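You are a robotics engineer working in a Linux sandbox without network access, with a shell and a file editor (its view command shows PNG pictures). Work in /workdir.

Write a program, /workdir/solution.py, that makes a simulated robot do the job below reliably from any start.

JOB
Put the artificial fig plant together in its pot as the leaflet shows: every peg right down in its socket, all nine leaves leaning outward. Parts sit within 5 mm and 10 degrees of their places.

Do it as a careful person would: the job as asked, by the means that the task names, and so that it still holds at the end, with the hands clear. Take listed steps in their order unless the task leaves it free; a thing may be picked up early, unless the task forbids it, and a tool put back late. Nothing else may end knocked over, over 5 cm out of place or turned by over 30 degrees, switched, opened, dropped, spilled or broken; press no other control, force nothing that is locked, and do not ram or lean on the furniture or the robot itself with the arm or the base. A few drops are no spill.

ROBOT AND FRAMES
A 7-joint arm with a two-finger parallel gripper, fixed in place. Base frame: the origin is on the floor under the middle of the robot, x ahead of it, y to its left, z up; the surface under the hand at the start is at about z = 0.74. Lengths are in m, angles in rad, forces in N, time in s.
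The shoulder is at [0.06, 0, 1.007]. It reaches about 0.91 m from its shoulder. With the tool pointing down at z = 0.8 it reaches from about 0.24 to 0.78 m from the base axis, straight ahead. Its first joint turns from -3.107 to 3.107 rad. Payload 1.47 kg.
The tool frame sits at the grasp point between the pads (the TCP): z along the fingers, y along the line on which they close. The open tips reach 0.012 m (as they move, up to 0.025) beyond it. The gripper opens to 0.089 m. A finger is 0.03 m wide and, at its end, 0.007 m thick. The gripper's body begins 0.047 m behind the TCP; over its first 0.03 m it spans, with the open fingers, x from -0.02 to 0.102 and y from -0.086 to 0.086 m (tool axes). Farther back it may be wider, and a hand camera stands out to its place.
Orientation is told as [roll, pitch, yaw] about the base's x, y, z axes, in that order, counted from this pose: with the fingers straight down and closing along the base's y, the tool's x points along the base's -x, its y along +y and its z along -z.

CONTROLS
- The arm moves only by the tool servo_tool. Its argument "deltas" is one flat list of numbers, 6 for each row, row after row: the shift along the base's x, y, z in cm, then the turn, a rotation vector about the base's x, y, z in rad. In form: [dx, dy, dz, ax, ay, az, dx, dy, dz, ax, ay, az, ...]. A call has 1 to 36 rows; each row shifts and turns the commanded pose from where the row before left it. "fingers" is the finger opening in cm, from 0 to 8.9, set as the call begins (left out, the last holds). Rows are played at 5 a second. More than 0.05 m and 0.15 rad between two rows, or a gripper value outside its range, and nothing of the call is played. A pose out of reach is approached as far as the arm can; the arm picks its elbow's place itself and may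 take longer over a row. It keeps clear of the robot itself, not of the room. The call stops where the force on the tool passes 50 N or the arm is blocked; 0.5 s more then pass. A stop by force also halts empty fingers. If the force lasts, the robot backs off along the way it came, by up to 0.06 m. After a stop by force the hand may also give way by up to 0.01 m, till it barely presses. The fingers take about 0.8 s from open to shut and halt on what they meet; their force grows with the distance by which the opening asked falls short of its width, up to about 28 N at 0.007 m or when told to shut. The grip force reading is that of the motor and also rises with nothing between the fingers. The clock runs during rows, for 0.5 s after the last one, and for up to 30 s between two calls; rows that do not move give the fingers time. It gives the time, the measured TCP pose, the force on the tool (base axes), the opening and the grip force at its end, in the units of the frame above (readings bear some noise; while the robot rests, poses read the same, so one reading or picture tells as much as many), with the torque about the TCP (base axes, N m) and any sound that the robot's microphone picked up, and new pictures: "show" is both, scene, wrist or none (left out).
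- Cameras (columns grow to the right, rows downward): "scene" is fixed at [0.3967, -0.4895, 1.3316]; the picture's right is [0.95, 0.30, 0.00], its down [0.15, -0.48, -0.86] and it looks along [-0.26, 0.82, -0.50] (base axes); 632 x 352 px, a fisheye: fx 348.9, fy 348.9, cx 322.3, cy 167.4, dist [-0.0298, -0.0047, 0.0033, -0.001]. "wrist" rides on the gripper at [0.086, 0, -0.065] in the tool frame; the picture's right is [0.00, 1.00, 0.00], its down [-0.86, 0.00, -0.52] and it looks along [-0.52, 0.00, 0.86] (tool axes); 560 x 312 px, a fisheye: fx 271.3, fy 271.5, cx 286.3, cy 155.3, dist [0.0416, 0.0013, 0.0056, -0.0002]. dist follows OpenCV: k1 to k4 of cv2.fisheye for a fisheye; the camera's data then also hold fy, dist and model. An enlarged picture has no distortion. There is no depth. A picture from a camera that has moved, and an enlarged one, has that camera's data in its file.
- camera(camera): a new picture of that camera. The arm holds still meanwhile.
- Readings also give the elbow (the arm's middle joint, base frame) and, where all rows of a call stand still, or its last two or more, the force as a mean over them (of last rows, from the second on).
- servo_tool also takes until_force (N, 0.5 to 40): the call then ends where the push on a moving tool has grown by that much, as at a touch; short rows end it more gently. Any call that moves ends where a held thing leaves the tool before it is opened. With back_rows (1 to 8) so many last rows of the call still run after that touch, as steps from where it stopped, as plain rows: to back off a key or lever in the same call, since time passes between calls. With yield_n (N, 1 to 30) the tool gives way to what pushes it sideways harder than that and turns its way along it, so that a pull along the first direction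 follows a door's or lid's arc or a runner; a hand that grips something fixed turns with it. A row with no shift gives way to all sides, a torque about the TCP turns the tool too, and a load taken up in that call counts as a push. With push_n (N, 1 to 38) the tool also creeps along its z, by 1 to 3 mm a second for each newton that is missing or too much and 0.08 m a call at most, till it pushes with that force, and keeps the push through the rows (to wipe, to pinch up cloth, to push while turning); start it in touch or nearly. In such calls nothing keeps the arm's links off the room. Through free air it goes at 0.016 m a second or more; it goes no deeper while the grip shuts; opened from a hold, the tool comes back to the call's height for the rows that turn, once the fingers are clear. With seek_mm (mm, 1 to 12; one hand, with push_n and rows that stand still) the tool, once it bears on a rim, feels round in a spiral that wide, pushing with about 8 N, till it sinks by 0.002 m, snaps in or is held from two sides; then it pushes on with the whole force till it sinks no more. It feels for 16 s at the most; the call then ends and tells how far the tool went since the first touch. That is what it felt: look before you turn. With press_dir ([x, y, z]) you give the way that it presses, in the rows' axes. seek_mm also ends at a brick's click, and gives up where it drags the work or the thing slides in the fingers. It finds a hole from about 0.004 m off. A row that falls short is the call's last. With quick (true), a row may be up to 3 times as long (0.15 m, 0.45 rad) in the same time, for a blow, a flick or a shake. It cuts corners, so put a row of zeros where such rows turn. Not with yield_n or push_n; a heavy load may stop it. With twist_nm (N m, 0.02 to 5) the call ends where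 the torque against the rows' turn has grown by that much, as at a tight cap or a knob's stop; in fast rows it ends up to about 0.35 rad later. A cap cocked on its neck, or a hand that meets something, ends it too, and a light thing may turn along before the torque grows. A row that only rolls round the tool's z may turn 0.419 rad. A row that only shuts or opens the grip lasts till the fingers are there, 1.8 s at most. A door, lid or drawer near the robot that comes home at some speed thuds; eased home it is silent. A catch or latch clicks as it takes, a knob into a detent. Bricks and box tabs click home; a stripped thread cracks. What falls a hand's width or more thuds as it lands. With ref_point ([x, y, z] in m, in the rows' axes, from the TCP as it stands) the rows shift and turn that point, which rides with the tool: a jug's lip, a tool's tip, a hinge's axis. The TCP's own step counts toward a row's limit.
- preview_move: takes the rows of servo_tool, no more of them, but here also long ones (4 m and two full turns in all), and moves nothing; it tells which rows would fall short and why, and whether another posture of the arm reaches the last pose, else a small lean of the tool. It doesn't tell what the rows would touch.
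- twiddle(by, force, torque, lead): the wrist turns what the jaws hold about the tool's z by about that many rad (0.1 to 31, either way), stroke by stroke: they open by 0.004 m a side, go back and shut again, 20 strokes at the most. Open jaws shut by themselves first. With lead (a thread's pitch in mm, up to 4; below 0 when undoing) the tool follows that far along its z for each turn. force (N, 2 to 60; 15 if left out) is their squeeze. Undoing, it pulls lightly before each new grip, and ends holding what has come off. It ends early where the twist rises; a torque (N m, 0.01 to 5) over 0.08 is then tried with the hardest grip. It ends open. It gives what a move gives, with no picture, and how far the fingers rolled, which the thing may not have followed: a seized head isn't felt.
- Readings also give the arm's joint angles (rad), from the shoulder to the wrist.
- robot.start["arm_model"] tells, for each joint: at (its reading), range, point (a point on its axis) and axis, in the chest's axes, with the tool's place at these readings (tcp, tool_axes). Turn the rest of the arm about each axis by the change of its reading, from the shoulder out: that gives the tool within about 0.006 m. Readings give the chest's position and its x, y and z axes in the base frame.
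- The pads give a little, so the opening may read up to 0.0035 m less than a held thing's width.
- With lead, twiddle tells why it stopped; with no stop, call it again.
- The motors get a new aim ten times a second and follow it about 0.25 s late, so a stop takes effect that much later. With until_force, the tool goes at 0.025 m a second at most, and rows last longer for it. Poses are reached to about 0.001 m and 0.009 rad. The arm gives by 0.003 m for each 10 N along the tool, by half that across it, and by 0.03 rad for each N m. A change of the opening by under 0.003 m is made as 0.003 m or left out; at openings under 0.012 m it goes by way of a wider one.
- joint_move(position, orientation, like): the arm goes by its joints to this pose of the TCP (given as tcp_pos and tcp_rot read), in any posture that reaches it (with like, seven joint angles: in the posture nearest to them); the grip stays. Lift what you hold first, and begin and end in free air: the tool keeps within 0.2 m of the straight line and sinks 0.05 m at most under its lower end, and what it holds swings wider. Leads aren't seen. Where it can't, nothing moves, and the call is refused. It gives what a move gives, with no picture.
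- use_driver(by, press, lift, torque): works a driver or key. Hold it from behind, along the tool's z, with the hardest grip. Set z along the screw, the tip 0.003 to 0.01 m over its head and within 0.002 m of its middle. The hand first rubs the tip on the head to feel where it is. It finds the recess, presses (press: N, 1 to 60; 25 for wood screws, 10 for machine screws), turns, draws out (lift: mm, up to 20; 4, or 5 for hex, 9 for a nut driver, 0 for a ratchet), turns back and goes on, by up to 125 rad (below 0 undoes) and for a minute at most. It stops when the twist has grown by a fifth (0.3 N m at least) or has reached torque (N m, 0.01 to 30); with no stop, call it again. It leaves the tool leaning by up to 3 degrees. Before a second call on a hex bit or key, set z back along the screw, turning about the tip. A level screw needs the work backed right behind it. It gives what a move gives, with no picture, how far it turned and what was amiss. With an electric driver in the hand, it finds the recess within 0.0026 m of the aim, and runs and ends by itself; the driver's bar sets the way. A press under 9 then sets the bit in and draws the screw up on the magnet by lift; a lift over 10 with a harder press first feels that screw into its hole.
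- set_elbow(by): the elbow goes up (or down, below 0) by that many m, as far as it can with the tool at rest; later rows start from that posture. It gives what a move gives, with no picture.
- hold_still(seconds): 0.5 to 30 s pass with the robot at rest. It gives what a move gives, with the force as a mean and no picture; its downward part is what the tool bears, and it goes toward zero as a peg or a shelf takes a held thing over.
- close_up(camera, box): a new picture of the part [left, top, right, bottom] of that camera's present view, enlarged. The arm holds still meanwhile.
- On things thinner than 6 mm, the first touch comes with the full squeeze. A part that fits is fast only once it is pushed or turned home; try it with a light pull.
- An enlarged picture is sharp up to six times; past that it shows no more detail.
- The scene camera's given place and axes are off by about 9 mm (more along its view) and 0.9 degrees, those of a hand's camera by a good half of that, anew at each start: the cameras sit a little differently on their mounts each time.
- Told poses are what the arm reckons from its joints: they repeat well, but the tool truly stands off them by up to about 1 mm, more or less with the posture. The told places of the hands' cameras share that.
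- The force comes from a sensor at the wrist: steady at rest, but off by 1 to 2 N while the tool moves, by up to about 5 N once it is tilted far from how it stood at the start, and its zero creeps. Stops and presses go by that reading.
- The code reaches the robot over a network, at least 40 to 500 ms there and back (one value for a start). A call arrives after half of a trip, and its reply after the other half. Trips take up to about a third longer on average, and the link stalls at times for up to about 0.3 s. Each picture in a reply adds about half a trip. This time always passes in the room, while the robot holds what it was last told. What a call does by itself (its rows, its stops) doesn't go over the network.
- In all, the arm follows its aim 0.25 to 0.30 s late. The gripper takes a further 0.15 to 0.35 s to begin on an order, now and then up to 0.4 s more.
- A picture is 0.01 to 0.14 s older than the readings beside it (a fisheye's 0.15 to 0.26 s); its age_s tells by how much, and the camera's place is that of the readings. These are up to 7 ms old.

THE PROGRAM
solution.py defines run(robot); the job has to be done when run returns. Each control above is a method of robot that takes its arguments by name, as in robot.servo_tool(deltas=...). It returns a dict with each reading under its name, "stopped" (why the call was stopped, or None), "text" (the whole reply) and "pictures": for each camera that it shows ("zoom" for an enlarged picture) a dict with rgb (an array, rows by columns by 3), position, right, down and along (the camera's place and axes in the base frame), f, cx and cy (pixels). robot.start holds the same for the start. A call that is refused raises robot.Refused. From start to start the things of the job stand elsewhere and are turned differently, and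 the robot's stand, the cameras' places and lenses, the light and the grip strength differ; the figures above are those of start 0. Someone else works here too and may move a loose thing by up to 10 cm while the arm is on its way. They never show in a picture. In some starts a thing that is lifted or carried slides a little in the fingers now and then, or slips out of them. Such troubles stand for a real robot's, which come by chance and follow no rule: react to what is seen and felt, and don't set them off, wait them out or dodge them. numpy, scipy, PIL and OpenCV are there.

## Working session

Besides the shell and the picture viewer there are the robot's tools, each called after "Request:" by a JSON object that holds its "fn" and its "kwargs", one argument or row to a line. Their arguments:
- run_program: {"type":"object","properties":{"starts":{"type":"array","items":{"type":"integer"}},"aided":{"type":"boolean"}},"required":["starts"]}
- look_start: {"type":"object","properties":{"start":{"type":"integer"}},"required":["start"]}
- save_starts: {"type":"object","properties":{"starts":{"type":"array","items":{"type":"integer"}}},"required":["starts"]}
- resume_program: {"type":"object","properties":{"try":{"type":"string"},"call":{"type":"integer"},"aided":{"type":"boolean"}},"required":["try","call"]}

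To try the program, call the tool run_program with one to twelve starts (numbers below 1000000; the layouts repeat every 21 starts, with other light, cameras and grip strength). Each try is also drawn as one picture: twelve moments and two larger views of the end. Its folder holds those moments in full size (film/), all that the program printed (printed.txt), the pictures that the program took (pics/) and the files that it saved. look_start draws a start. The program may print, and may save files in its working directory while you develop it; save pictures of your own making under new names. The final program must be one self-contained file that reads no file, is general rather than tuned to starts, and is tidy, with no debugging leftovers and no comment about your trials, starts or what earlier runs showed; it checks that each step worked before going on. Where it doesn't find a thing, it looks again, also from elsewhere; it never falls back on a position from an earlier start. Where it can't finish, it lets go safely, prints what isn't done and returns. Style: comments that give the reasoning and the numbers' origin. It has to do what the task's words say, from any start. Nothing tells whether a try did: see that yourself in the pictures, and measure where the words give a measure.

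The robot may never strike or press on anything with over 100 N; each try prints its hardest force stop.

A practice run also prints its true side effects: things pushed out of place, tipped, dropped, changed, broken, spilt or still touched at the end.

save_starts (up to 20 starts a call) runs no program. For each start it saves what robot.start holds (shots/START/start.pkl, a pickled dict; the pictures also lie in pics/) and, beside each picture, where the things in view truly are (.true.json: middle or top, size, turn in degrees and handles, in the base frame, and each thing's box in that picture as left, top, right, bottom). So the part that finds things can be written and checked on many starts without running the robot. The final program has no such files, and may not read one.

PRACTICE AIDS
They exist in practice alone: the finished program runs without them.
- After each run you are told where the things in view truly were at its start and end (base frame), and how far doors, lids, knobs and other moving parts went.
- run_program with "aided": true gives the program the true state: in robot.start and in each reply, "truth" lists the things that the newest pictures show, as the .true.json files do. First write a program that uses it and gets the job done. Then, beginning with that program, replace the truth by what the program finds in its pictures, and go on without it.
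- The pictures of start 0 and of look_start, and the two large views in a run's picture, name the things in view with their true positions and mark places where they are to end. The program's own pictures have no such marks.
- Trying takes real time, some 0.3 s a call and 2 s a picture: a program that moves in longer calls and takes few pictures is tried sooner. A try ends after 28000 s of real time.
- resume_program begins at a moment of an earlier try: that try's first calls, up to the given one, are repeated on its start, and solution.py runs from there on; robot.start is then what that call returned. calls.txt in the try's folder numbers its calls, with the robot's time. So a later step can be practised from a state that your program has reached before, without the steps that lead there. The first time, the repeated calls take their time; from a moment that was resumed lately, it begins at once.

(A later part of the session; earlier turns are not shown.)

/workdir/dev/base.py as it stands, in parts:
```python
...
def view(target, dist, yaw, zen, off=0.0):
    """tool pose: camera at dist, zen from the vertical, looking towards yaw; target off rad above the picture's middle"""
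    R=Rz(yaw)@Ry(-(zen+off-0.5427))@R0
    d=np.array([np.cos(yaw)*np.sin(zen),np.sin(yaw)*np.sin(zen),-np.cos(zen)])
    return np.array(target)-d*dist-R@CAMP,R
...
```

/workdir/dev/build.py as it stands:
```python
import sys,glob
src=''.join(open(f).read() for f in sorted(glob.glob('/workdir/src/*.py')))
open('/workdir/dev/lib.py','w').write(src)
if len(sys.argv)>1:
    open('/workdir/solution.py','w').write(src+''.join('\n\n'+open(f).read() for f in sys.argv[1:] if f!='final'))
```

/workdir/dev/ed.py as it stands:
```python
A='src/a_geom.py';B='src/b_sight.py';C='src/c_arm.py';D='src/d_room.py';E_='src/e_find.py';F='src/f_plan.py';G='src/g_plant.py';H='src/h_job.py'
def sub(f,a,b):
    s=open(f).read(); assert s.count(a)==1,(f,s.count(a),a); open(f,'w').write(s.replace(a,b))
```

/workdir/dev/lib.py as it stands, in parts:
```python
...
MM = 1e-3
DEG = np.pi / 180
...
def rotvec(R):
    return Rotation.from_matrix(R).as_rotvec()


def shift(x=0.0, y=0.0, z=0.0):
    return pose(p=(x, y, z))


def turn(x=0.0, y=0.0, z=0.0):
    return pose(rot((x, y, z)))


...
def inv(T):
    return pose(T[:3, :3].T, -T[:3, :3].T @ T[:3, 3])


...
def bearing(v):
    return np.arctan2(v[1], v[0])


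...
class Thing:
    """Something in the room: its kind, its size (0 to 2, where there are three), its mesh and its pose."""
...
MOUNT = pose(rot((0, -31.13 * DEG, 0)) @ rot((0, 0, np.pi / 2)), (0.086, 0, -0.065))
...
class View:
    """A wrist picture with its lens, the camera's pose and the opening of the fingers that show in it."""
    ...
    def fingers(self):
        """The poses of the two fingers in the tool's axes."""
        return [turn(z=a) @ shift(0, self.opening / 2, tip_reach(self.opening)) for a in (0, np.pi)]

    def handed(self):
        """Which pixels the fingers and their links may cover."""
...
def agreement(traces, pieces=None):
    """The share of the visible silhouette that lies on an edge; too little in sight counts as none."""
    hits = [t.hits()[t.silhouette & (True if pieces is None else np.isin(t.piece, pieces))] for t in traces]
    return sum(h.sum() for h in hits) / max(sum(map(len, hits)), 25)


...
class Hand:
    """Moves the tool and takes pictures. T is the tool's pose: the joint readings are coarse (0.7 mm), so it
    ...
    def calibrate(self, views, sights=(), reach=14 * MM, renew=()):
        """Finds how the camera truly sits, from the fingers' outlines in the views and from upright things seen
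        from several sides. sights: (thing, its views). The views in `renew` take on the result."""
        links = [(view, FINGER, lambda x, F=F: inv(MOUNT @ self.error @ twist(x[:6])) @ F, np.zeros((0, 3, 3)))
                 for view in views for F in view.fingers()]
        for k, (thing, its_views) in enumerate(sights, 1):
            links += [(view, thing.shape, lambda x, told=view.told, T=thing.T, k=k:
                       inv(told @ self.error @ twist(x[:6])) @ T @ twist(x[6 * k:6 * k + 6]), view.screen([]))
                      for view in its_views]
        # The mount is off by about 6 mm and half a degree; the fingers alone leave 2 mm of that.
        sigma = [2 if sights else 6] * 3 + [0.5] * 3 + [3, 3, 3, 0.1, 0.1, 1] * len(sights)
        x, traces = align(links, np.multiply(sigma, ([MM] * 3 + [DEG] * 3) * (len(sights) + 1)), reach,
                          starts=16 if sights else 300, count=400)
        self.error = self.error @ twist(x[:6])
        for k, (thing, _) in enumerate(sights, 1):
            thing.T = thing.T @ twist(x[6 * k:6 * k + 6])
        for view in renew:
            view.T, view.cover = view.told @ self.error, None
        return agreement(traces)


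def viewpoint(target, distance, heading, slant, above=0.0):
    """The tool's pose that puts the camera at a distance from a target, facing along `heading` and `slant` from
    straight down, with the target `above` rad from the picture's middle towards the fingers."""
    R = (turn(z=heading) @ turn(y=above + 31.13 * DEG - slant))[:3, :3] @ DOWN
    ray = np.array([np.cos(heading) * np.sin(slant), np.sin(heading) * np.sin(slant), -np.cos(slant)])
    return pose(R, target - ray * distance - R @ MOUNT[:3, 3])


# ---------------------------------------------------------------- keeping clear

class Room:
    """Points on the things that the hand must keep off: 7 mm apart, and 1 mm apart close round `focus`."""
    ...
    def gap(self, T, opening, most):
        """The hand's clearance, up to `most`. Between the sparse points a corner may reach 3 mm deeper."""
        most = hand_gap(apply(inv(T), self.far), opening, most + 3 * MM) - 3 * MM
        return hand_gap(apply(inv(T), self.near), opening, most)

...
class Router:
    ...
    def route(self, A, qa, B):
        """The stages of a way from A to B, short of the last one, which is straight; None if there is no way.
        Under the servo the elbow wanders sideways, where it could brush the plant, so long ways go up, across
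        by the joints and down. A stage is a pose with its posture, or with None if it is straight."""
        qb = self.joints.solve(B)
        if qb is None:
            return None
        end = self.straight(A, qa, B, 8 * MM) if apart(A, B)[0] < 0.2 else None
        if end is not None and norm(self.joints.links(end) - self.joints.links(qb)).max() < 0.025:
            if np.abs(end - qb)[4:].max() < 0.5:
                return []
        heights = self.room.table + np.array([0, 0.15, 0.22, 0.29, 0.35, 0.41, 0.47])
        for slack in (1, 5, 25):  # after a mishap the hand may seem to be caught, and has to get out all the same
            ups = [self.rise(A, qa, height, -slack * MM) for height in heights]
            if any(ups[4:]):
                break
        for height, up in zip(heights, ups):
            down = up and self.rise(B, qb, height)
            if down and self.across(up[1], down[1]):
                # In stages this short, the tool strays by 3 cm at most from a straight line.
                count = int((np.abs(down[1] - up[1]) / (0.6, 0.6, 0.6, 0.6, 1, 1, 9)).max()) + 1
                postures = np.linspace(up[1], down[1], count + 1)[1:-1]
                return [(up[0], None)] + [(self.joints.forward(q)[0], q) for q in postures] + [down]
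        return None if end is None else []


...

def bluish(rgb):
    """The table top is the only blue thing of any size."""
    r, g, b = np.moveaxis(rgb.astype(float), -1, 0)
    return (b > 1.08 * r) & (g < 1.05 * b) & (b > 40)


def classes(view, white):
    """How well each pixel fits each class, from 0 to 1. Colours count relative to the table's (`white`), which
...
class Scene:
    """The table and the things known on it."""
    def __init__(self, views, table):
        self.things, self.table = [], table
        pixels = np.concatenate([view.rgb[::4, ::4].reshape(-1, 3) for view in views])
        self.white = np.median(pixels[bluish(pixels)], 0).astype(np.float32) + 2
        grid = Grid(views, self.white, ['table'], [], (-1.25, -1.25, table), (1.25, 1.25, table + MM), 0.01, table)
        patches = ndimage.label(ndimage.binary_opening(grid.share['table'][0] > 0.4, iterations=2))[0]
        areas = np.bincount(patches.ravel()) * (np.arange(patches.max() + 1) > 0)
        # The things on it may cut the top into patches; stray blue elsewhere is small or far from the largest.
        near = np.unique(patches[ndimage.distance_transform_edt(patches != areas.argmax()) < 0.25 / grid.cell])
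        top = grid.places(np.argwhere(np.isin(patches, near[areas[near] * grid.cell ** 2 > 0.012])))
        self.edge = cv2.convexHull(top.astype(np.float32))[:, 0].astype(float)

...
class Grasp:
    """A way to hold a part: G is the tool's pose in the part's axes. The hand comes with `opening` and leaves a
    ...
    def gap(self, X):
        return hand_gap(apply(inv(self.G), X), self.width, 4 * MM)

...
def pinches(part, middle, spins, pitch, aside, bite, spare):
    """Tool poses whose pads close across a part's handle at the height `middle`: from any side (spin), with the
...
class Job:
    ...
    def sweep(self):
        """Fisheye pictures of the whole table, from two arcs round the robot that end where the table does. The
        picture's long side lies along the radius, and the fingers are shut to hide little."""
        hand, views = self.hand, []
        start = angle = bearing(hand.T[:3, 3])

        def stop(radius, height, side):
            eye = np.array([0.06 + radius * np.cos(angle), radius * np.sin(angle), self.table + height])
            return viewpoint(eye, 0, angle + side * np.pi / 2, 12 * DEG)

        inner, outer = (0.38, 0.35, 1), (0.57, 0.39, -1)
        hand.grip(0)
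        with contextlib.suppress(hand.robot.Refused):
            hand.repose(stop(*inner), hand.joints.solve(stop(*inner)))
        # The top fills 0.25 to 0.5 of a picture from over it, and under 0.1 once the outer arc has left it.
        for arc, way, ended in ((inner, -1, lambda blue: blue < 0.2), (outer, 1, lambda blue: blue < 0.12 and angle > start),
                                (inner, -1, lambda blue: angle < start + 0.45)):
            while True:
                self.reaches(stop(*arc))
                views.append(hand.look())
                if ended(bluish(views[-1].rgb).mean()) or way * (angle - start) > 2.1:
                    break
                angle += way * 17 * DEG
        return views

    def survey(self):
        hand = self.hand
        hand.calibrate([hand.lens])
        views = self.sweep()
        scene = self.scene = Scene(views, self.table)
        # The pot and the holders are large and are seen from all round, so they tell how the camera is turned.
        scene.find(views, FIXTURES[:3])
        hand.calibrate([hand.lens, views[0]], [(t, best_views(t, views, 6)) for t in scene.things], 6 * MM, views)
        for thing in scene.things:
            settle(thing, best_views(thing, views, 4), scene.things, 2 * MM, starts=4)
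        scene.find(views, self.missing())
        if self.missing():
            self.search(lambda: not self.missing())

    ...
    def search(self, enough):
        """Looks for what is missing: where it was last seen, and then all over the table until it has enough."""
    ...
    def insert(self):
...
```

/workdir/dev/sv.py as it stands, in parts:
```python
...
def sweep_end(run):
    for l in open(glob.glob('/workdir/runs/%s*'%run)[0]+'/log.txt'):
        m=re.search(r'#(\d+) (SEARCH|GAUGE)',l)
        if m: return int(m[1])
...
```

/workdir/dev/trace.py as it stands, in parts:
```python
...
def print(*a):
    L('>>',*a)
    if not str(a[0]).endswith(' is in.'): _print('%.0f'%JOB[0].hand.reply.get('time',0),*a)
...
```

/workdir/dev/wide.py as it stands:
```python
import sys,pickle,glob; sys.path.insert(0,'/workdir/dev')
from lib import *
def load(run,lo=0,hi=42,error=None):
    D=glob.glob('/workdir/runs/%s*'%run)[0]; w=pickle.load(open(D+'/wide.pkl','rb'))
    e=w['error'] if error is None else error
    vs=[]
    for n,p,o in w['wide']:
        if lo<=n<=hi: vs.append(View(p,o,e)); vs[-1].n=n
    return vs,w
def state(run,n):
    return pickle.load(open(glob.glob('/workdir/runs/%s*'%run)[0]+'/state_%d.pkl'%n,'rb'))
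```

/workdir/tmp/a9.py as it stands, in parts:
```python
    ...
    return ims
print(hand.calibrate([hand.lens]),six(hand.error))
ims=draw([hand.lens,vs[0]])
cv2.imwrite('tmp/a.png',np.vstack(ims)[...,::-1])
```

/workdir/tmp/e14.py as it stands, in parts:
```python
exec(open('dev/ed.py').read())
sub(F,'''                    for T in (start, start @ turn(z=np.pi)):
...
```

```bash
cd /workdir && python - <<'EOF'
import glob,re,numpy as np,collections
np.set_printoptions(precision=2,suppress=True,linewidth=200)
Q=[];Pn=[]
for f in sorted(glob.glob('runs/0[23]*/log.txt')):
    ph='';k=0
    for l in open(f):
        m=re.search(r'#\d+ ([A-Z_]{4,})',l)
        if m: ph=m[1]
        m=re.search(r' (servo|joint) \d+ .* p (\[.*?\]) .* q (\[.*?\])',l)
        if m:
            k+=1
            if k>4: 
                q=np.array(eval(m[3])); Q.append(q); Pn.append(ph)
                if q[5]<0.1 or abs(q[2])>0.9: print(f[5:16],l.split()[1],ph,m[2],q)
Q=np.array(Q);Pn=np.array(Pn)
for ph in ('PINCH','LOWER','LET_GO'): print(ph); print(np.percentile(Q[Pn==ph],[0,1,99,100],axis=0))
EOF
```

```text
025_start44 #825  [0.2803, -0.465, 1.091] [-2.25 -0.72  1.06  2.31  0.64  0.53 -0.3 ]
025_start44 #826  [0.2494, -0.4796, 1.0907] [-2.35 -0.76  1.08  2.31  0.73  0.52 -0.08]
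026_start49 #610 TAKE [0.5783, -0.1531, 0.8154] [-0.62  0.33  0.42  2.31  0.92  0.   -0.62]
026_start49 #612 TAKE [0.5937, -0.1544, 0.7883] [-0.65  0.46  0.46  2.25  0.93 -0.07 -0.66]
026_start49 #614 TAKE [0.6011, -0.1537, 0.7767] [-0.65  0.51  0.48  2.21  0.92 -0.09 -0.67]
026_start49 #616 TAKE [0.6012, -0.1546, 0.7754] [-0.7   0.52  0.52  2.21  0.92 -0.11 -0.7 ]
026_start49 #618 TAKE [0.6011, -0.1536, 0.7767] [-0.64  0.51  0.47  2.21  0.92 -0.09 -0.67]
026_start49 #619 PINCH [0.6011, -0.1536, 0.7767] [-0.64  0.51  0.47  2.21  0.92 -0.09 -0.67]
026_start49 #620 PINCH [0.6005, -0.1539, 0.8216] [-0.49  0.35  0.28  2.25  0.84  0.05 -0.52]
030_start67 #321 TAKE [0.6254, -0.0242, 1.0168] [-1.06  0.23  1.14  1.84 -0.38  0.97  0.88]
030_start67 #322 TAKE [0.6269, -0.0846, 1.0343] [-1.58  0.21  1.51  1.97 -0.34  0.75  0.5 ]
030_start67 #323 TAKE [0.6166, -0.14, 1.0615] [-2.09  0.26  1.9   2.09 -0.4   0.55  0.18]
030_start67 #324 TAKE [0.5945, -0.1897, 1.092] [-2.53  0.29  2.22  2.21 -0.49  0.35 -0.12]
030_start67 #326 TAKE [0.5945, -0.1895, 0.8546] [-0.58  0.34  0.24  2.45  0.03 -0.41 -0.54]
030_start67 #329 TAKE [0.5946, -0.1899, 0.9611] [-1.38  0.06  1.02  2.42 -0.07 -0.09 -0.43]
030_start67 #330 TAKE [0.6002, -0.1723, 0.9449] [-0.9   0.08  0.55  2.41 -0.24 -0.09 -0.24]
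030_start67 #331 TAKE [0.6056, -0.1557, 0.9372] [-0.27  0.08 -0.03  2.41 -0.12 -0.08 -0.29]
030_start67 #332 TAKE [0.6112, -0.1385, 0.9424] [ 0.23  0.08 -0.47  2.4  -0.   -0.08 -0.35]
030_start67 #333 TAKE [0.6185, -0.1213, 0.9617] [ 0.82  0.08 -1.04  2.4  -0.05 -0.07 -0.25]
030_start67 #335 TAKE [0.6178, -0.1207, 0.8081] [ 0.07  0.49 -0.29  2.4  -0.06 -0.51 -0.19]
030_start67 #337 TAKE [0.6387, -0.1266, 0.787] [ 0.04  0.6  -0.26  2.31 -0.07 -0.52 -0.17]
030_start67 #339 TAKE [0.6491, -0.1285, 0.777] [ 0.03  0.65 -0.26  2.26 -0.07 -0.52 -0.16]
030_start67 #341 TAKE [0.6485, -0.1286, 0.7757] [ 0.04  0.65 -0.26  2.26 -0.06 -0.53 -0.16]
030_start67 #343 PINCH [0.6485, -0.1286, 0.7757] [ 0.04  0.65 -0.26  2.26 -0.06 -0.53 -0.16]
030_start67 #344 PINCH [0.6486, -0.1295, 0.8209] [ 0.05  0.52 -0.28  2.3  -0.07 -0.43 -0.18]
030_start80 #550 TAKE [0.5206, -0.5674, 0.7895] [-1.02  0.84  0.18  1.62  0.32  0.09  1.09]
030_start81 #471 TAKE [0.4643, -0.1995, 1.2888] [-1.4  -0.98  0.58  2.54 -0.74 -0.28  0.16]
030_start81 #472 TAKE [0.4343, -0.225, 1.0987] [-1.82 -1.24  0.82  2.8  -1.03 -0.73  1.01]
030_start81 #473 TAKE [0.3501, -0.2618, 1.0459] [-1.51 -0.94  0.44  2.87 -1.42 -0.39  1.48]
PINCH
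[[-1.46 -0.58 -0.3   0.57 -2.26 -0.53 -3.06]
 [-1.36 -0.38 -0.28  0.64 -1.92  0.26 -2.77]
 [ 1.88  1.23  0.31  2.89  1.33  1.61  2.81]
 [ 2.05  1.34  0.49  3.06  2.29  1.67  3.  ]]
LOWER
[[-0.55 -0.55 -0.34  0.4  -1.08  0.46 -2.89]
 [-0.48 -0.36 -0.26  0.88 -0.63  0.55 -2.71]
 [ 0.97  0.86  0.3   2.51  0.57  1.79  2.68]
 [ 1.03  1.14  0.32  2.72  0.68  2.04  2.94]]
LET_GO
[[-1.37 -0.67 -0.34  0.39 -1.91  0.46 -2.88]
 [-1.06 -0.37 -0.26  0.8  -0.9   0.51 -2.69]
 [ 1.66  1.08  0.3   2.55  0.63  1.85  2.69]
 [ 1.95  1.23  0.66  2.71  0.93  2.02  2.94]]
```

```bash
cd /workdir && cat > tmp/a13.py <<'EOF'
import sys; sys.path.insert(0,'/workdir/dev')
from sv import *
np.set_printoptions(precision=2,suppress=True,linewidth=220)
seen=set()
for D in sorted(glob.glob('runs/0[123]*/wide.pkl'),reverse=True):
    run=D.split('/')[1]; s=run.split('start')[1]
    if s in seen: continue
    try:
        n=sweep_end(run); vs,w=load(run,0,n); lens=View(w['start']['pictures']['wrist'],0.088,np.eye(4))
    except Exception as e: continue
    if len(vs)<5: continue
    seen.add(s)
    def warm(v):
        r,g,b=np.moveaxis(np.log(cv2.blur(v.rgb.astype(np.float32),(5,5))+2),-1,0); return np.where(b>np.log(42),r-b,9)
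    px=np.concatenate([v.rgb[::4,::4].reshape(-1,3) for v in vs]); old=np.median(px[bluish(px)],0)
    t0=np.percentile(warm(lens),8); t1=np.percentile([warm(v) for v in vs],8)
    new=np.median(np.concatenate([v.rgb[warm(v)<t1+0.15] for v in vs]),0)
    a=np.array([bluish(v.rgb).mean() for v in vs]); b=np.array([((warm(v)<t0+0.15)&~v.handed()).mean() for v in vs])
    print(s,'%.2f %.2f'%(t0,t1),old,new,'lens %.2f'%(warm(lens)<t1+0.15).mean(),'diff',(b-a).min().round(2),(b-a).max().round(2))
EOF
python tmp/a13.py
```

```text
81 -0.31 -0.31 [ 74.  87. 100.] [ 74.  87. 100.] lens 0.45 diff -0.06 -0.0
80 -0.12 -0.11 [ 93.  99. 103.] [ 96. 101. 106.] lens 0.48 diff 0.0 0.18
78 -0.28 -0.27 [73. 86. 96.] [73. 86. 95.] lens 0.29 diff -0.04 0.0
76 -0.30 -0.30 [ 89. 109. 119.] [ 88. 109. 119.] lens 0.30 diff -0.04 -0.0
75 -0.26 -0.24 [ 88. 100. 112.] [ 88. 100. 112.] lens 0.43 diff -0.04 -0.0
73 -0.30 -0.31 [66. 77. 89.] [65. 77. 89.] lens 0.32 diff -0.05 -0.0
72 -0.10 -0.11 [103. 110. 115.] [112. 119. 123.] lens 0.46 diff 0.1 0.31
69 -0.15 -0.15 [ 89.  99. 104.] [ 90.  99. 104.] lens 0.47 diff -0.01 0.03
68 -0.23 -0.23 [120. 138. 151.] [119. 138. 151.] lens 0.38 diff -0.03 -0.0
67 -0.26 -0.26 [71. 79. 92.] [71. 78. 92.] lens 0.42 diff -0.04 -0.0
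66 -0.23 -0.21 [102. 112. 123.] [102. 112. 123.] lens 0.36 diff -0.02 -0.0
64 -0.24 -0.25 [100. 115. 125.] [100. 114. 125.] lens 0.41 diff -0.03 -0.0
58 -0.22 -0.21 [ 88. 101. 109.] [ 88. 101. 109.] lens 0.40 diff -0.04 0.0
56 -0.26 -0.26 [ 90. 106. 116.] [ 90. 106. 116.] lens 0.45 diff -0.03 0.0
55 -0.25 -0.26 [ 79.  91. 101.] [ 79.  91. 101.] lens 0.37 diff -0.04 -0.0
54 -0.27 -0.28 [ 95. 112. 125.] [ 95. 112. 125.] lens 0.42 diff -0.04 -0.0
49 -0.30 -0.29 [72. 83. 96.] [72. 82. 95.] lens 0.37 diff -0.13 -0.0
44 -0.23 -0.21 [ 98. 110. 120.] [ 98. 110. 120.] lens 0.49 diff -0.02 0.0
61 -0.33 -0.34 [ 78.  96. 108.] [ 78.  96. 109.] lens 0.39 diff -0.06 -0.01
60 -0.32 -0.32 [ 84. 101. 115.] [ 85. 103. 118.] lens 0.43 diff -0.08 -0.02
59 -0.32 -0.31 [102. 122. 137.] [102. 122. 137.] lens 0.46 diff -0.06 -0.0
57 -0.22 -0.21 [ 92. 106. 113.] [ 92. 106. 113.] lens 0.38 diff -0.02 0.0
53 -0.36 -0.31 [ 75.  91. 103.] [ 75.  91. 103.] lens 0.41 diff -0.09 -0.0
50 -0.22 -0.19 [81. 90. 98.] [81. 90. 98.] lens 0.49 diff -0.02 0.0
52 -0.40 -0.39 [ 81. 101. 117.] [ 84. 107. 124.] lens 0.38 diff -0.22 -0.05
51 -0.28 -0.27 [ 81.  95. 105.] [ 81.  94. 105.] lens 0.44 diff -0.05 -0.0
48 -0.17 -0.18 [101. 115. 120.] [101. 115. 120.] lens 0.35 diff -0.02 0.01
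47 -0.22 -0.23 [100. 117. 125.] [100. 116. 125.] lens 0.38 diff -0.02 -0.0
46 -0.25 -0.20 [ 97. 111. 118.] [ 97. 111. 118.] lens 0.48 diff -0.04 -0.0
45 -0.12 -0.14 [ 95. 105. 110.] [ 94. 104. 109.] lens 0.32 diff -0.01 0.03
42 -0.32 -0.31 [ 85.  99. 115.] [ 85. 100. 115.] lens 0.42 diff -0.06 -0.01
1 -0.16 -0.15 [101. 112. 116.] [102. 113. 118.] lens 0.40 diff -0.01 0.05
```

```bash
cd /workdir && python - <<'EOF'
exec(open('dev/ed.py').read())
sub(E_,'''def bluish(rgb):
    """The table top is the only blue thing of any size."""
    r, g, b = np.moveaxis(rgb.astype(float), -1, 0)
    return (b > 1.08 * r) & (g < 1.05 * b) & (b > 40)
''','''def table_colour(views):
    """The top is the bluest thing of any size. It fills a quarter or more of pictures from over it, and its tint
    differs by about 0.15 between light and shade."""
    pixels = np.concatenate([cv2.blur(view.rgb.astype(np.float32), (5, 5))[::4, ::4].reshape(-1, 3) for view in views]) + 2
    pixels = pixels[pixels[:, 2] > 40]
    warm = np.log(pixels[:, 0] / pixels[:, 2])
    return np.median(pixels[warm < np.percentile(warm, 8) + 0.15], 0)
''')
sub(E_,'''        pixels = np.concatenate([view.rgb[::4, ::4].reshape(-1, 3) for view in views])
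        self.white = np.median(pixels[bluish(pixels)], 0).astype(np.float32) + 2
''','''        self.white = table_colour(views)
''')
sub(E_,'''        patches = ndimage.label(ndimage.binary_opening(grid.share['table'][0] > 0.4, iterations=2))[0]
''','''        stand = np.hypot(*np.indices(grid.count[:2]) * grid.cell + grid.low[0]) < 0.25  # its grey may look blue
        patches = ndimage.label(ndimage.binary_opening((grid.share['table'][0] > 0.4) & ~stand, iterations=2))[0]
''')
EOF
python dev/build.py; cat > tmp/a13.py <<'EOF'
import sys; sys.path.insert(0,'/workdir/dev')
from sv import *
np.set_printoptions(precision=2,suppress=True,linewidth=220)
def runs():
  seen=set()
  for D in sorted(glob.glob('runs/0[123]*/wide.pkl'),reverse=True):
    run=D.split('/')[1]; s=run.split('start')[1]
    if s in seen: continue
    try:
        n=sweep_end(run); vs,w=load(run,0,n); lens=View(w['start']['pictures']['wrist'],0.088,np.eye(4))
    except Exception as e: continue
    if len(vs)<5: continue
    seen.add(s); yield run,vs,w,lens
if __name__=='__main__':
  for run,vs,w,lens in runs():
    white=table_colour([lens]); st=bearing(lens.tool[:3,3]); sc=Scene(vs,0.74); r=cv2.minAreaRect(sc.edge.astype(np.float32))
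    print(run[9:],'%.2fx%.2f'%tuple(sorted(r[1])),' '.join('%d:%d'%(round((bearing(v.T[:3,3]-(0.06,0,0))-st)/(17*DEG)),100*(classes(v,white)['table']*~v.handed()).mean()) for v in vs))
EOF
python tmp/a13.py
```

```text
81 0.69x1.23 0:42 -1:39 -2:34 -3:23 -4:13 -4:0 -3:11 -2:25 -1:38 0:33 1:39 2:44 3:42 4:33 5:16 6:8 6:0 5:9 4:23 3:29 2:42 1:45
80 0.69x1.23 0:37 -1:38 -2:31 -3:18 -3:1 -2:21 -1:36 0:34 1:35 2:39 3:46 4:44 5:28 6:15 6:6 5:22 4:36 3:39 2:45 1:43
78 0.69x1.22 0:31 -1:21 -2:9 -2:0 -1:9 0:30 1:28 2:29 3:44 4:45 5:42 6:26 7:8 7:8 6:16 5:25 4:35 3:42 2:38 1:30
76 0.69x1.22 0:32 -1:19 -2:11 -2:0 -1:12 0:26 1:38 2:36 3:42 4:43 5:41 6:25 7:9 7:9 7:9 7:9 7:15 5:25 4:33 3:39 2:41 1:35
75 0.69x1.23 0:38 -1:42 -2:37 -3:34 -4:22 -5:12 -5:0 -4:7 -3:24 -2:32 -1:32 0:37 1:37 2:49 3:44 4:24 5:12 6:8 6:0 5:1 4:14 3:33 2:41 1:41
73 0.69x1.22 0:38 -1:30 -2:17 -2:3 -1:18 0:29 1:31 2:26 3:38 4:45 5:45 6:38 7:22 8:11 8:5 7:20 6:31 5:35 4:42 3:45 2:41 1:35
72 0.68x0.78 0:46 0:30 1:46 2:49 3:41 4:26 4:22 3:31 2:37 1:47
69 0.69x1.22 0:44 -1:43 -2:35 -3:38 -4:38 -5:23 -6:10 -6:0 -5:9 -4:29 -3:36 -2:34 -1:32 0:42 1:45 2:40 3:23 4:9 4:1 3:14 2:28 1:33
68 0.71x1.24 0:41 -1:31 -2:33 -3:32 -4:18 -4:6 -3:24 -2:33 -1:32 0:34 1:51 2:46 3:36 4:18 5:6 5:6 5:6 5:6 2:31 1:41
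67 0.69x1.23 0:38 -1:33 -2:37 -3:26 -4:14 -4:0 -3:14 -2:26 -1:33 0:32 1:34 2:44 3:43 4:40 5:21 6:9 6:0 5:10 4:24 3:32 2:41 1:44
66 0.70x1.23 0:44 -1:41 -2:35 -3:42 -4:38 -5:23 -5:8 -4:24 -3:36 -2:31 -1:30 0:46 1:48 2:44 3:29 4:15 4:15 4:15 4:15 1:45
64 0.69x1.23 0:49 -1:51 -2:41 -3:37 -4:44 -5:36 -6:22 -7:13 -7:1 -6:3 -5:21 -4:33 -3:35 -2:30 -1:38 0:49 1:46 2:37 3:21 4:13 5:10 5:15 4:6 3:19 2:29 1:34
58 0.69x1.22 0:32 -1:33 -2:27 -3:15 -3:2 -2:17 -1:25 0:29 1:26 2:37 3:46 4:37 5:33 6:15 7:7 7:0 6:4 5:20 4:31 3:36 2:42 1:38
56 0.69x1.22 0:35 -1:37 -2:39 -3:25 -4:12 -4:0 -3:11 -2:24 -1:37 0:35 1:27 2:44 3:44 4:40 5:26 6:10 7:6 7:11 6:0 5:11 4:25 3:38 2:41 1:39
55 0.69x1.22 0:39 -1:40 -2:38 -3:33 -4:24 -5:13 -5:1 -4:16 -3:29 -2:39 -1:36 0:42 1:43 2:38 3:19 4:8 4:8 4:8 2:23 1:32
54 0.68x1.22 0:37 -1:36 -2:28 -3:16 -3:1 -2:18 -1:31 0:33 1:33 2:37 3:43 4:49 5:33 6:16 7:9 7:0 6:6 5:22 4:38 3:39 2:39 1:40
49 0.69x1.22 0:39 -1:30 -2:29 -3:24 -4:16 -4:4 -3:15 -2:20 -1:21 0:24 1:39 2:46 3:44 4:38 5:19 6:9 6:0 5:6 4:25 3:37 2:43 1:45
44 0.69x1.22 0:43 -1:35 -2:38 -3:32 -4:20 -5:10 -5:1 -4:5 -3:22 -2:31 -1:33 0:31 1:44 2:48 3:44 4:34 5:16 6:11 6:2 5:7 4:22 3:33 2:42 1:49
61 0.69x1.22 0:38 -1:34 -2:20 -3:10 -3:0 -2:9 -1:22 0:38 1:37 2:32 3:44 4:44 5:37 6:20 7:10 8:8 8:0 7:2 6:15 5:26 4:33 3:45 2:43 1:40
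60 0.69x1.22 0:45 -1:41 -2:38 -3:34 -4:28 -5:16 -6:9 -6:0 -5:6 -4:17 -3:34 -2:36 -1:32 0:41 1:42 2:39 3:24 4:8 5:6 5:0 4:3 3:18 2:28 1:33
59 0.69x1.22 0:36 -1:42 -2:41 -3:34 -4:35 -5:28 -6:15 -6:0 -5:18 -4:34 -3:32 -2:32 -1:37 0:43 1:44 2:29 3:13 4:8 4:0 3:6 2:22 1:34
57 0.69x1.22 0:41 -1:32 -2:33 -3:22 -4:10 -4:0 -3:11 -2:32 -1:29 0:32 1:46 2:48 3:43 4:26 5:9 5:2 4:15 3:25 2:35 1:43
53 0.69x1.22 0:43 -1:50 -2:44 -3:37 -4:38 -5:37 -6:24 -7:12 -7:1 -6:11 -5:25 -4:34 -3:34 -2:28 -1:41 0:46 1:42 2:29 3:13 4:9 5:6 5:1 4:0 3:10 2:25 1:34
50 0.69x1.22 0:51 -1:44 -2:34 -3:38 -4:41 -5:26 -6:14 -6:1 -5:11 -4:26 -3:32 -2:28 -1:29 0:46 1:50 2:45 3:36 4:18 5:10 5:0 4:11 3:25 2:34 1:44
52 0.69x1.22 0:34 -1:42 -2:45 -3:41 -4:35 -5:39 -6:30 -7:17 -8:9 -8:0 -7:2 -6:17 -5:29 -4:32 -3:26 -2:38 -1:45 0:44 1:38 2:22 3:9 3:4 2:19 1:30
51 0.69x1.22 0:42 -1:38 -2:39 -3:40 -4:26 -5:15 -5:2 -4:14 -3:28 -2:38 -1:33 0:27 1:42 2:43 3:35 4:20 4:19 3:28 2:35 1:43
48 0.69x1.22 0:40 -1:34 -2:19 -2:5 -1:23 0:35 1:36 2:32 3:39 4:45 5:45 6:33 7:16 7:8 6:22 5:31 4:40 3:44 2:40 1:36
47 0.69x1.23 0:34 -1:29 -2:33 -3:23 -3:13 -2:29 -1:30 0:30 1:41 2:48 3:40 4:27 5:10 5:0 4:12 3:23 2:38 1:41
46 0.69x1.22 0:42 -1:40 -2:33 -3:33 -4:32 -5:20 -5:9 -4:22 -3:30 -2:32 -1:29 0:40 1:42 2:38 3:25 4:10 4:1 3:15 2:26 1:32
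45 0.67x0.82 0:32 -1:37 -2:25 -2:14 -1:31 0:32 1:28 1:31
42 0.69x1.22 0:44 -1:46 -2:42 -3:41 -4:41 -5:29 -6:17 -6:4 -5:19 -4:30 -3:38 -2:33 -1:39 0:44 1:43 2:34 3:17 3:16 2:28 1:33
1 0.69x1.23 0:41 -1:53 -2:43 -3:36 -4:38 -5:40 -6:27 -7:15 -7:1 -6:12 -5:29 -4:34 -3:31 -2:29 -1:46 0:48 1:42 2:28 2:22 1:30
```

```bash
cd /workdir && python - <<'EOF'
exec(open('dev/ed.py').read())
sub(H,'''        start = angle = bearing(hand.T[:3, 3])

        def stop(''','''        start = angle = bearing(hand.T[:3, 3])
        white = table_colour([hand.lens])

        def stop(''')
sub(H,'''                if ended(bluish(views[-1].rgb).mean()) or way * (angle - start) > 2.1:
''','''                if ended((classes(views[-1], white)['table'] * ~views[-1].handed()).mean()) or way * (angle - start) > 2.1:
''')
sub(H,'''        hand.calibrate([hand.lens])
        views = self.sweep()
''','''        views = self.sweep()
        hand.locate_camera([hand.lens, views[0], views[len(views) // 2]], views)
''')
sub(C,'''        return agreement(traces)


def viewpoint''','''        return agreement(traces)

    def locate_camera(self, views, renew):
        """The first calibration. Most of a finger's edges run along it and fit wherever it is slid to, so it sets
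        out from several places along the fingers."""
        trials = []
        for slide in (0, -7, 7, -14, 14):
            self.error = inv(MOUNT) @ shift(z=slide * MM) @ MOUNT
            trials.append((self.calibrate(views), self.error))
        self.error = max(trials, key=lambda trial: trial[0])[1]
        self.calibrate(views, reach=3 * MM, renew=renew)


def viewpoint''')
EOF
python dev/build.py; cat > tmp/a14.py <<'EOF'
import sys; sys.path.insert(0,'/workdir/tmp')
from a13 import *
def six(T): return np.round(np.r_[T[:3,3]/MM,rotvec(T[:3,:3])/DEG],1).tolist()
for k,(run,vs,w,lens) in enumerate(runs()):
    if k%2!=int(sys.argv[1]): continue
    r=Rob(); r.start=w['start']; hand=Hand(r); A=[]; f=hand.calibrate
    hand.calibrate=lambda *a,**k:(A.append(f(*a,**k)),A[-1])[1]
    t0=time.time(); hand.locate_camera([hand.lens,vs[0],vs[len(vs)//2]],vs)
    print(run[9:],'%.0fs'%(time.time()-t0),np.array(A),six(w['error'])[:3],six(inv(w['error'])@hand.error),flush=True)
EOF
python tmp/a14.py 0 & python tmp/a14.py 1; wait
```

```text
80 5s [0.65 0.3  0.65 0.28 0.64 0.65] [-2.9, -8.5, 3.7] [2.9, 1.3, 1.4, 0.7, -0.7, 1.0]
81 5s [0.62 0.62 0.65 0.37 0.62 0.64] [5.4, -3.5, -1.7] [-4.2, 1.6, -0.7, 0.9, 1.6, -1.4]
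76 6s [0.63 0.63 0.62 0.63 0.63 0.61] [1.4, 1.7, 1.5] [-3.6, 2.5, -0.3, 1.3, 1.6, -0.7]
78 6s [0.64 0.64 0.64 0.64 0.64 0.63] [-3.4, 0.3, -0.1] [3.2, 1.3, 0.8, 0.6, -0.9, 1.0]
73 5s [0.65 0.65 0.65 0.65 0.65 0.63] [0.7, -2.7, -6.1] [-1.0, -0.1, -1.8, 0.2, 0.1, -0.2]
75 5s [0.54 0.54 0.58 0.31 0.55 0.56] [0.3, 0.9, 6.1] [0.7, 2.0, 2.9, 0.8, 0.3, -0.3]
72 5s [0.67 0.5  0.67 0.3  0.67 0.64] [2.2, -5.4, 10.0] [-2.6, -0.0, 1.0, 0.2, 0.8, -1.3]
69 5s [0.59 0.61 0.63 0.65 0.63 0.64] [0.5, 2.8, 2.9] [-0.8, -0.8, -1.1, -0.2, 0.0, 0.1]
68 6s [0.42 0.32 0.55 0.32 0.54 0.55] [-0.9, 3.8, 10.9] [-2.1, -5.0, 8.4, -0.3, 0.6, -1.2]
67 6s [0.69 0.69 0.69 0.45 0.69 0.7 ] [4.0, 3.9, 3.6] [-3.3, 0.4, -0.2, 0.2, 1.4, -0.9]
66 5s [0.64 0.64 0.64 0.43 0.65 0.65] [4.5, 1.1, 6.8] [-3.0, 2.3, -0.6, 1.3, 1.3, -0.6]
64 5s [0.61 0.45 0.61 0.39 0.61 0.62] [1.6, 1.6, 12.0] [-2.4, -0.3, 1.2, 0.1, 0.7, -1.1]
56 5s [0.57 0.57 0.57 0.29 0.56 0.55] [-6.9, 1.4, 8.1] [2.6, 1.6, 0.4, 0.9, -0.7, 0.8]
58 5s [0.61 0.61 0.61 0.61 0.38 0.6 ] [-1.6, 5.1, -4.3] [-0.7, 0.3, -1.4, 0.3, -0.1, 0.1]
55 5s [0.55 0.54 0.64 0.55 0.64 0.62] [-3.8, 1.7, -0.4] [3.3, 1.6, 0.5, 0.8, -1.0, 0.9]
54 5s [0.65 0.65 0.67 0.65 0.65 0.64] [4.1, 2.3, -0.9] [-3.7, 1.4, -0.5, 0.7, 1.5, -1.1]
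49 5s [0.65 0.66 0.65 0.66 0.65 0.64] [-3.2, -1.5, -6.2] [3.2, 3.2, -1.1, 1.0, -0.8, 1.0]
44 5s [0.62 0.62 0.63 0.63 0.62 0.62] [-0.5, -3.0, -7.8] [0.8, 2.4, 3.7, 0.9, 0.4, 0.2]
61 6s [0.7 0.7 0.7 0.7 0.7 0.7] [2.2, -0.8, -5.8] [-2.7, 2.0, 0.6, 0.9, 0.9, -0.7]
60 6s [0.63 0.63 0.63 0.63 0.45 0.63] [7.7, 2.4, -3.7] [-2.9, 0.6, -0.2, 0.4, 1.2, -1.0]
59 5s [0.65 0.65 0.65 0.65 0.38 0.65] [4.7, 0.7, -2.7] [-3.7, 1.1, -0.5, 0.6, 1.5, -1.1]
57 6s [0.63 0.44 0.63 0.41 0.62 0.63] [-2.1, -4.8, 6.6] [2.5, 0.4, 1.8, 0.2, -0.4, 1.1]
53 5s [0.66 0.67 0.66 0.67 0.66 0.64] [-5.0, -1.0, -4.9] [3.1, 1.4, 0.7, 0.6, -0.8, 0.9]
50 5s [0.61 0.62 0.62 0.5  0.62 0.59] [-5.2, -5.8, -0.0] [3.3, 1.5, 1.1, 0.8, -0.9, 1.0]
52 6s [0.62 0.63 0.62 0.64 0.63 0.65] [3.8, -0.2, 1.2] [-3.4, 3.3, -1.1, 1.7, 1.5, -0.7]
51 6s [0.65 0.66 0.65 0.66 0.66 0.66] [-1.6, -1.6, -7.8] [2.7, 1.0, 1.1, 0.3, -0.6, 0.7]
48 5s [0.67 0.67 0.67 0.67 0.67 0.68] [3.7, -3.7, -8.2] [-3.7, 1.3, -0.4, 0.7, 1.4, -1.1]
47 5s [0.56 0.56 0.62 0.56 0.61 0.62] [-1.6, -1.4, -4.2] [2.9, 1.6, 1.5, 0.6, -0.7, 1.0]
46 5s [0.62 0.62 0.62 0.68 0.45 0.68] [4.6, -0.6, -12.3] [-4.2, 4.3, -0.9, 1.9, 1.7, -0.8]
45 5s [0.59 0.59 0.59 0.45 0.59 0.59] [6.7, -2.3, 2.5] [-3.1, 0.2, 0.1, 0.4, 1.2, -1.2]
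42 6s [0.64 0.64 0.63 0.64 0.63 0.65] [-0.1, 0.4, -7.9] [0.3, 1.4, 4.0, 0.4, 0.6, 0.1]
1 5s [0.63 0.43 0.55 0.42 0.56 0.6 ] [-4.3, -1.7, 11.3] [3.8, 0.3, 0.3, 0.3, -1.3, 1.5]
```

```bash
cd /workdir && sed -i 's/hand.locate_camera(\[hand.lens,vs\[0\],vs\[len(vs)\/\/2\]\],vs)/hand.locate_camera([hand.lens],vs)/' tmp/a14.py; python tmp/a14.py 0 & python tmp/a14.py 1; wait; ls shots | wc -l
```

```text
81 2s [0.87 0.87 0.85 0.86 0.86 0.86] [5.4, -3.5, -1.7] [0.1, 1.3, -0.1, 0.6, 0.1, -0.0]
80 2s [0.8  0.8  0.8  0.3  0.81 0.83] [-2.9, -8.5, 3.7] [-0.1, 0.1, 0.5, -0.1, 0.1, -0.1]
78 2s [0.74 0.75 0.74 0.75 0.74 0.75] [-3.4, 0.3, -0.1] [-0.9, 1.1, 0.3, 0.4, 0.5, -0.3]
76 2s [0.82 0.84 0.84 0.84 0.83 0.84] [1.4, 1.7, 1.5] [-0.3, 1.1, -0.1, 0.5, 0.2, -0.1]
73 2s [0.88 0.88 0.88 0.88 0.64 0.89] [0.7, -2.7, -6.1] [0.8, 2.1, -0.3, 1.0, -0.3, -0.1]
75 2s [0.9  0.9  0.9  0.39 0.9  0.9 ] [0.3, 0.9, 6.1] [-0.1, 1.5, 0.1, 0.8, 0.1, -0.0]
69 2s [0.88 0.88 0.88 0.88 0.88 0.88] [0.5, 2.8, 2.9] [-0.3, 1.1, 0.1, 0.5, 0.2, -0.1]
72 2s [0.89 0.17 0.89 0.21 0.87 0.89] [2.2, -5.4, 10.0] [-0.5, 0.4, 0.2, 0.2, 0.3, -0.2]
68 2s [0.47 0.42 0.89 0.33 0.89 0.89] [-0.9, 3.8, 10.9] [0.1, -4.5, 7.5, -0.4, 0.0, -0.0]
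67 2s [0.88 0.88 0.87 0.87 0.87 0.88] [4.0, 3.9, 3.6] [-0.3, 0.3, 0.0, 0.1, 0.2, -0.1]
64 2s [0.85 0.85 0.85 0.44 0.85 0.85] [1.6, 1.6, 12.0] [-0.3, 0.7, 0.1, 0.4, 0.2, -0.0]
66 2s [0.78 0.78 0.78 0.34 0.78 0.79] [4.5, 1.1, 6.8] [-0.1, 0.5, 0.0, 0.2, 0.1, -0.1]
56 2s [0.82 0.82 0.81 0.17 0.82 0.81] [-6.9, 1.4, 8.1] [-0.2, 0.4, 0.3, 0.1, 0.2, -0.0]
58 2s [0.93 0.93 0.92 0.93 0.44 0.94] [-1.6, 5.1, -4.3] [0.1, 2.3, -0.1, 1.1, 0.0, -0.0]
54 2s [0.82 0.8  0.81 0.81 0.79 0.81] [4.1, 2.3, -0.9] [-0.1, 0.4, 0.1, 0.1, 0.1, -0.1]
55 2s [0.81 0.81 0.81 0.81 0.8  0.83] [-3.8, 1.7, -0.4] [-0.3, 1.6, -0.0, 0.7, 0.2, -0.2]
44 2s [0.81 0.81 0.81 0.8  0.55 0.81] [-0.5, -3.0, -7.8] [-0.5, 0.3, 0.4, 0.0, 0.3, -0.1]
49 2s [0.81 0.8  0.82 0.79 0.82 0.82] [-3.2, -1.5, -6.2] [-0.3, 0.2, 0.1, -0.0, 0.2, -0.2]
60 2s [0.84 0.85 0.85 0.84 0.53 0.83] [7.7, 2.4, -3.7] [-0.1, 0.8, 0.1, 0.4, 0.1, -0.1]
61 2s [0.93 0.93 0.93 0.93 0.92 0.93] [2.2, -0.8, -5.8] [0.2, 1.7, -0.2, 0.7, -0.0, -0.1]
57 2s [0.79 0.51 0.78 0.37 0.79 0.77] [-2.1, -4.8, 6.6] [-0.6, 0.4, 0.5, 0.1, 0.4, -0.1]
59 2s [0.83 0.83 0.82 0.83 0.82 0.83] [4.7, 0.7, -2.7] [-0.2, 1.0, -0.3, 0.5, 0.2, -0.1]
53 2s [0.86 0.86 0.86 0.87 0.85 0.91] [-5.0, -1.0, -4.9] [-0.2, 1.3, -0.2, 0.6, 0.2, -0.1]
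50 2s [0.95 0.95 0.94 0.95 0.95 0.95] [-5.2, -5.8, -0.0] [-0.3, 1.5, 0.2, 0.7, 0.3, -0.1]
52 2s [0.85 0.85 0.85 0.85 0.85 0.85] [3.8, -0.2, 1.2] [-0.4, 0.6, -0.2, 0.3, 0.2, -0.2]
51 2s [0.82 0.82 0.83 0.82 0.54 0.83] [-1.6, -1.6, -7.8] [-0.6, 0.1, 0.3, -0.1, 0.3, -0.2]
47 2s [0.88 0.88 0.88 0.88 0.88 0.89] [-1.6, -1.4, -4.2] [0.3, 2.5, 0.4, 1.1, -0.0, -0.0]
48 2s [0.9  0.9  0.9  0.9  0.89 0.89] [3.7, -3.7, -8.2] [0.2, 1.7, -0.1, 0.8, -0.1, -0.2]
45 2s [0.78 0.78 0.77 0.42 0.77 0.78] [6.7, -2.3, 2.5] [-0.2, 0.9, -0.0, 0.4, 0.2, 0.0]
46 2s [0.95 0.95 0.95 0.95 0.62 0.95] [4.6, -0.6, -12.3] [-0.0, 2.0, -0.1, 0.9, 0.1, -0.1]
1 2s [0.79 0.48 0.79 0.48 0.8  0.8 ] [-4.3, -1.7, 11.3] [-0.3, 0.2, 0.6, 0.1, 0.2, -0.0]
42 2s [0.93 0.93 0.92 0.94 0.91 0.96] [-0.1, 0.4, -7.9] [-0.2, 2.0, 0.0, 0.9, 0.2, -0.1]
20
```

```bash
cd /workdir && python - <<'EOF'
exec(open('dev/ed.py').read())
sub(H,'''        views = self.sweep()
        hand.locate_camera([hand.lens, views[0], views[len(views) // 2]], views)
''','''        hand.locate_camera()
        views = self.sweep()
''')
sub(C,'''    def locate_camera(self, views, renew):
        """The first calibration. Most of a finger's edges run along it and fit wherever it is slid to, so it sets
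        out from several places along the fingers."""
        trials = []
        for slide in (0, -7, 7, -14, 14):
            self.error = inv(MOUNT) @ shift(z=slide * MM) @ MOUNT
            trials.append((self.calibrate(views), self.error))
        self.error = max(trials, key=lambda trial: trial[0])[1]
        self.calibrate(views, reach=3 * MM, renew=renew)
''','''    def locate_camera(self):
        """The first calibration, on the open fingers. Most of their edges run lengthwise and fit wherever the mesh
        is slid to, so it sets out from several places along them."""
        trials = []
        for slide in (0, -10, 10, -20, 20):
            self.error = inv(MOUNT) @ shift(z=slide * MM) @ MOUNT
            trials.append((self.calibrate([self.lens]) - 0.002 * abs(slide), self.error))
        self.error = max(trials, key=lambda trial: trial[0])[1]
''')
sub(D,"(0.6, 0.6, 0.6, 0.6, 1, 1, 9)","(0.6, 0.6, 0.6, 0.6, 1, 1, 3)")
sub(D,"# In stages this short, the tool strays by 3 cm at most from a straight line.","# In stages this short, the tool strays by 3 cm at most and rolls by less than half a turn.")
EOF
python dev/build.py; sed -i 's/hand.locate_camera(\[hand.lens\],vs)/hand.locate_camera()/' tmp/a14.py; (python tmp/a14.py 0 & python tmp/a14.py 1; wait) | cut -c1-110 | awk '{print}' | sort -n | head -40; python dev/sv.py 030_start68 030_start66 030_start80
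```

```text
1 1s [0.79 0.48 0.79 0.17 0.8 ] [-4.3, -1.7, 11.3] [-0.1, 0.5, 0.5, 0.2, 0.2, -0.1]
42 1s [0.93 0.94 0.91 0.94 0.61] [-0.1, 0.4, -7.9] [-0.1, 1.0, 0.4, 0.3, 0.1, -0.1]
44 1s [0.81 0.81 0.81 0.8  0.53] [-0.5, -3.0, -7.8] [-0.3, 0.4, 0.3, 0.1, 0.2, -0.0]
45 1s [0.78 0.78 0.76 0.36 0.78] [6.7, -2.3, 2.5] [-0.1, 0.8, 0.1, 0.3, 0.2, 0.1]
46 1s [0.95 0.95 0.95 0.95 0.67] [4.6, -0.6, -12.3] [-0.0, 1.8, -0.0, 0.7, 0.1, -0.0]
47 2s [0.88 0.88 0.88 0.46 0.64] [-1.6, -1.4, -4.2] [-0.1, 1.5, 0.6, 0.5, 0.1, 0.0]
48 2s [0.9  0.9  0.9  0.37 0.57] [3.7, -3.7, -8.2] [0.3, 1.1, 0.2, 0.5, -0.1, -0.2]
49 1s [0.81 0.81 0.82 0.8  0.51] [-3.2, -1.5, -6.2] [0.1, 0.7, -0.0, 0.2, 0.1, -0.1]
50 1s [0.95 0.95 0.95 0.19 0.94] [-5.2, -5.8, -0.0] [-0.2, 1.1, 0.4, 0.5, 0.2, -0.0]
51 1s [0.82 0.84 0.82 0.82 0.76] [-1.6, -1.6, -7.8] [-0.4, 0.1, 0.2, -0.1, 0.3, -0.1]
52 1s [0.85 0.85 0.85 0.1  0.52] [3.8, -0.2, 1.2] [-0.4, 0.8, -0.3, 0.4, 0.2, -0.2]
53 1s [0.86 0.87 0.86 0.87 0.85] [-5.0, -1.0, -4.9] [0.1, 0.8, 0.0, 0.3, 0.0, 0.0]
54 2s [0.82 0.8  0.79 0.44 0.54] [4.1, 2.3, -0.9] [-0.2, 0.2, 0.1, 0.0, 0.1, -0.1]
55 1s [0.81 0.82 0.8  0.82 0.8 ] [-3.8, 1.7, -0.4] [-0.1, 1.2, 0.1, 0.5, 0.1, -0.2]
56 2s [0.82 0.82 0.82 0.23 0.82] [-6.9, 1.4, 8.1] [0.1, 0.4, 0.2, 0.2, 0.1, 0.0]
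57 1s [0.79 0.29 0.79 0.36 0.79] [-2.1, -4.8, 6.6] [-0.4, 0.1, 0.7, -0.1, 0.3, -0.1]
58 2s [0.93 0.93 0.92 0.93 0.62] [-1.6, 5.1, -4.3] [-0.1, 2.1, -0.0, 1.0, 0.1, -0.0]
59 1s [0.83 0.84 0.82 0.84 0.75] [4.7, 0.7, -2.7] [-0.2, 0.8, -0.2, 0.4, 0.2, -0.1]
60 1s [0.84 0.85 0.85 0.66 0.52] [7.7, 2.4, -3.7] [-0.0, 0.7, 0.2, 0.3, 0.1, -0.1]
61 1s [0.93 0.93 0.92 0.93 0.66] [2.2, -0.8, -5.8] [0.2, 1.2, -0.0, 0.5, -0.0, -0.1]
64 1s [0.85 0.44 0.85 0.25 0.85] [1.6, 1.6, 12.0] [-0.1, 0.6, 0.1, 0.4, 0.1, 0.0]
66 1s [0.78 0.77 0.78 0.43 0.78] [4.5, 1.1, 6.8] [0.1, 0.6, -0.0, 0.3, -0.0, -0.0]
67 1s [0.88 0.88 0.87 0.51 0.69] [4.0, 3.9, 3.6] [0.2, 0.1, 0.2, -0.1, -0.0, -0.1]
68 1s [0.47 0.35 0.89 0.39 0.89] [-0.9, 3.8, 10.9] [0.3, -4.5, 7.5, -0.4, -0.0, 0.0]
69 2s [0.88 0.88 0.88 0.47 0.88] [0.5, 2.8, 2.9] [-0.3, 0.7, 0.3, 0.3, 0.2, -0.0]
72 1s [0.89 0.21 0.89 0.3  0.89] [2.2, -5.4, 10.0] [-0.5, 0.4, 0.2, 0.1, 0.3, -0.2]
73 1s [0.88 0.89 0.88 0.88 0.67] [0.7, -2.7, -6.1] [0.5, 1.3, -0.1, 0.5, -0.2, -0.1]
75 1s [0.9  0.9  0.9  0.37 0.89] [0.3, 0.9, 6.1] [0.2, 1.4, 0.1, 0.8, -0.0, 0.0]
76 1s [0.82 0.84 0.84 0.28 0.58] [1.4, 1.7, 1.5] [-0.2, 0.8, 0.1, 0.3, 0.2, -0.0]
78 1s [0.74 0.75 0.74 0.39 0.31] [-3.4, 0.3, -0.1] [-0.8, 0.5, 0.6, 0.0, 0.4, -0.3]
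80 1s [0.8  0.8  0.81 0.3  0.81] [-2.9, -8.5, 3.7] [0.1, 0.4, 0.4, 0.1, 0.0, -0.1]
81 2s [0.87 0.87 0.86 0.43 0.85] [5.4, -3.5, -1.7] [0.1, 1.1, 0.0, 0.4, 0.0, -0.0]
030_start68 20 views 15s edge [-0.24 -0.17] [1.1  1.11] ['long trunk [-0.054  0.586] 14mm', 'medium trunk [0.059 0.438] 13mm', 'short trunk [0.014 0.73 ] 12mm'] weak []
030_start66 20 views 17s edge [-0.24 -0.17] [1.11 1.14] ['long trunk [0.123 0.415] 14mm'] weak []
030_start80 20 views 15s edge [ 0.27 -0.76] [0.96 0.46] ['long trunk [0.36  0.031] 14mm'] weak []
```

```bash
cd /workdir && cat > tmp/a15.py <<'EOF'
import sys; sys.path.insert(0,'/workdir/dev')
from lib import *
for size in range(3):
    part=Thing('leaf',size)
    for spin in (0,10):
      out=[]
      for pitch in range(-5,36,5):
        row=[Grasp(part,G) for aside in np.arange(-5,5,0.5)+0.25*pitch-7 for G in pinches(part,9,[spin],pitch,aside,5,2)]
        out.append('%d:%.2f'%(pitch,max(min(g.gap(g.own),g.gap(g.trunk)) for g in row)/MM) if row else '-')
      print(size,spin,out)
EOF
python tmp/a15.py
```

```text
0 0 ['-5:1.98', '0:2.96', '5:3.37', '10:3.61', '15:3.61', '20:3.61', '25:3.61', '30:3.46', '35:2.81']
0 10 ['-5:-0.37', '0:0.40', '5:0.97', '10:1.37', '15:1.61', '20:1.69', '25:1.62', '30:1.45', '35:1.21']
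1 0 ['-5:-0.02', '0:0.76', '5:1.28', '10:1.60', '15:1.84', '20:1.96', '25:1.96', '30:1.85', '35:1.65']
1 10 ['-5:-2.04', '0:-1.37', '5:-0.95', '10:-0.73', '15:-0.44', '20:-0.35', '25:-0.31', '30:-0.36', '35:-0.49']
2 0 ['-5:-1.38', '0:-0.88', '5:-0.45', '10:-0.17', '15:0.02', '20:0.21', '25:0.30', '30:0.29', '35:0.18']
2 10 ['-5:-2.45', '0:-2.45', '5:-2.33', '10:-2.02', '15:-1.64', '20:-1.45', '25:-1.32', '30:-1.32', '35:-1.36']
```

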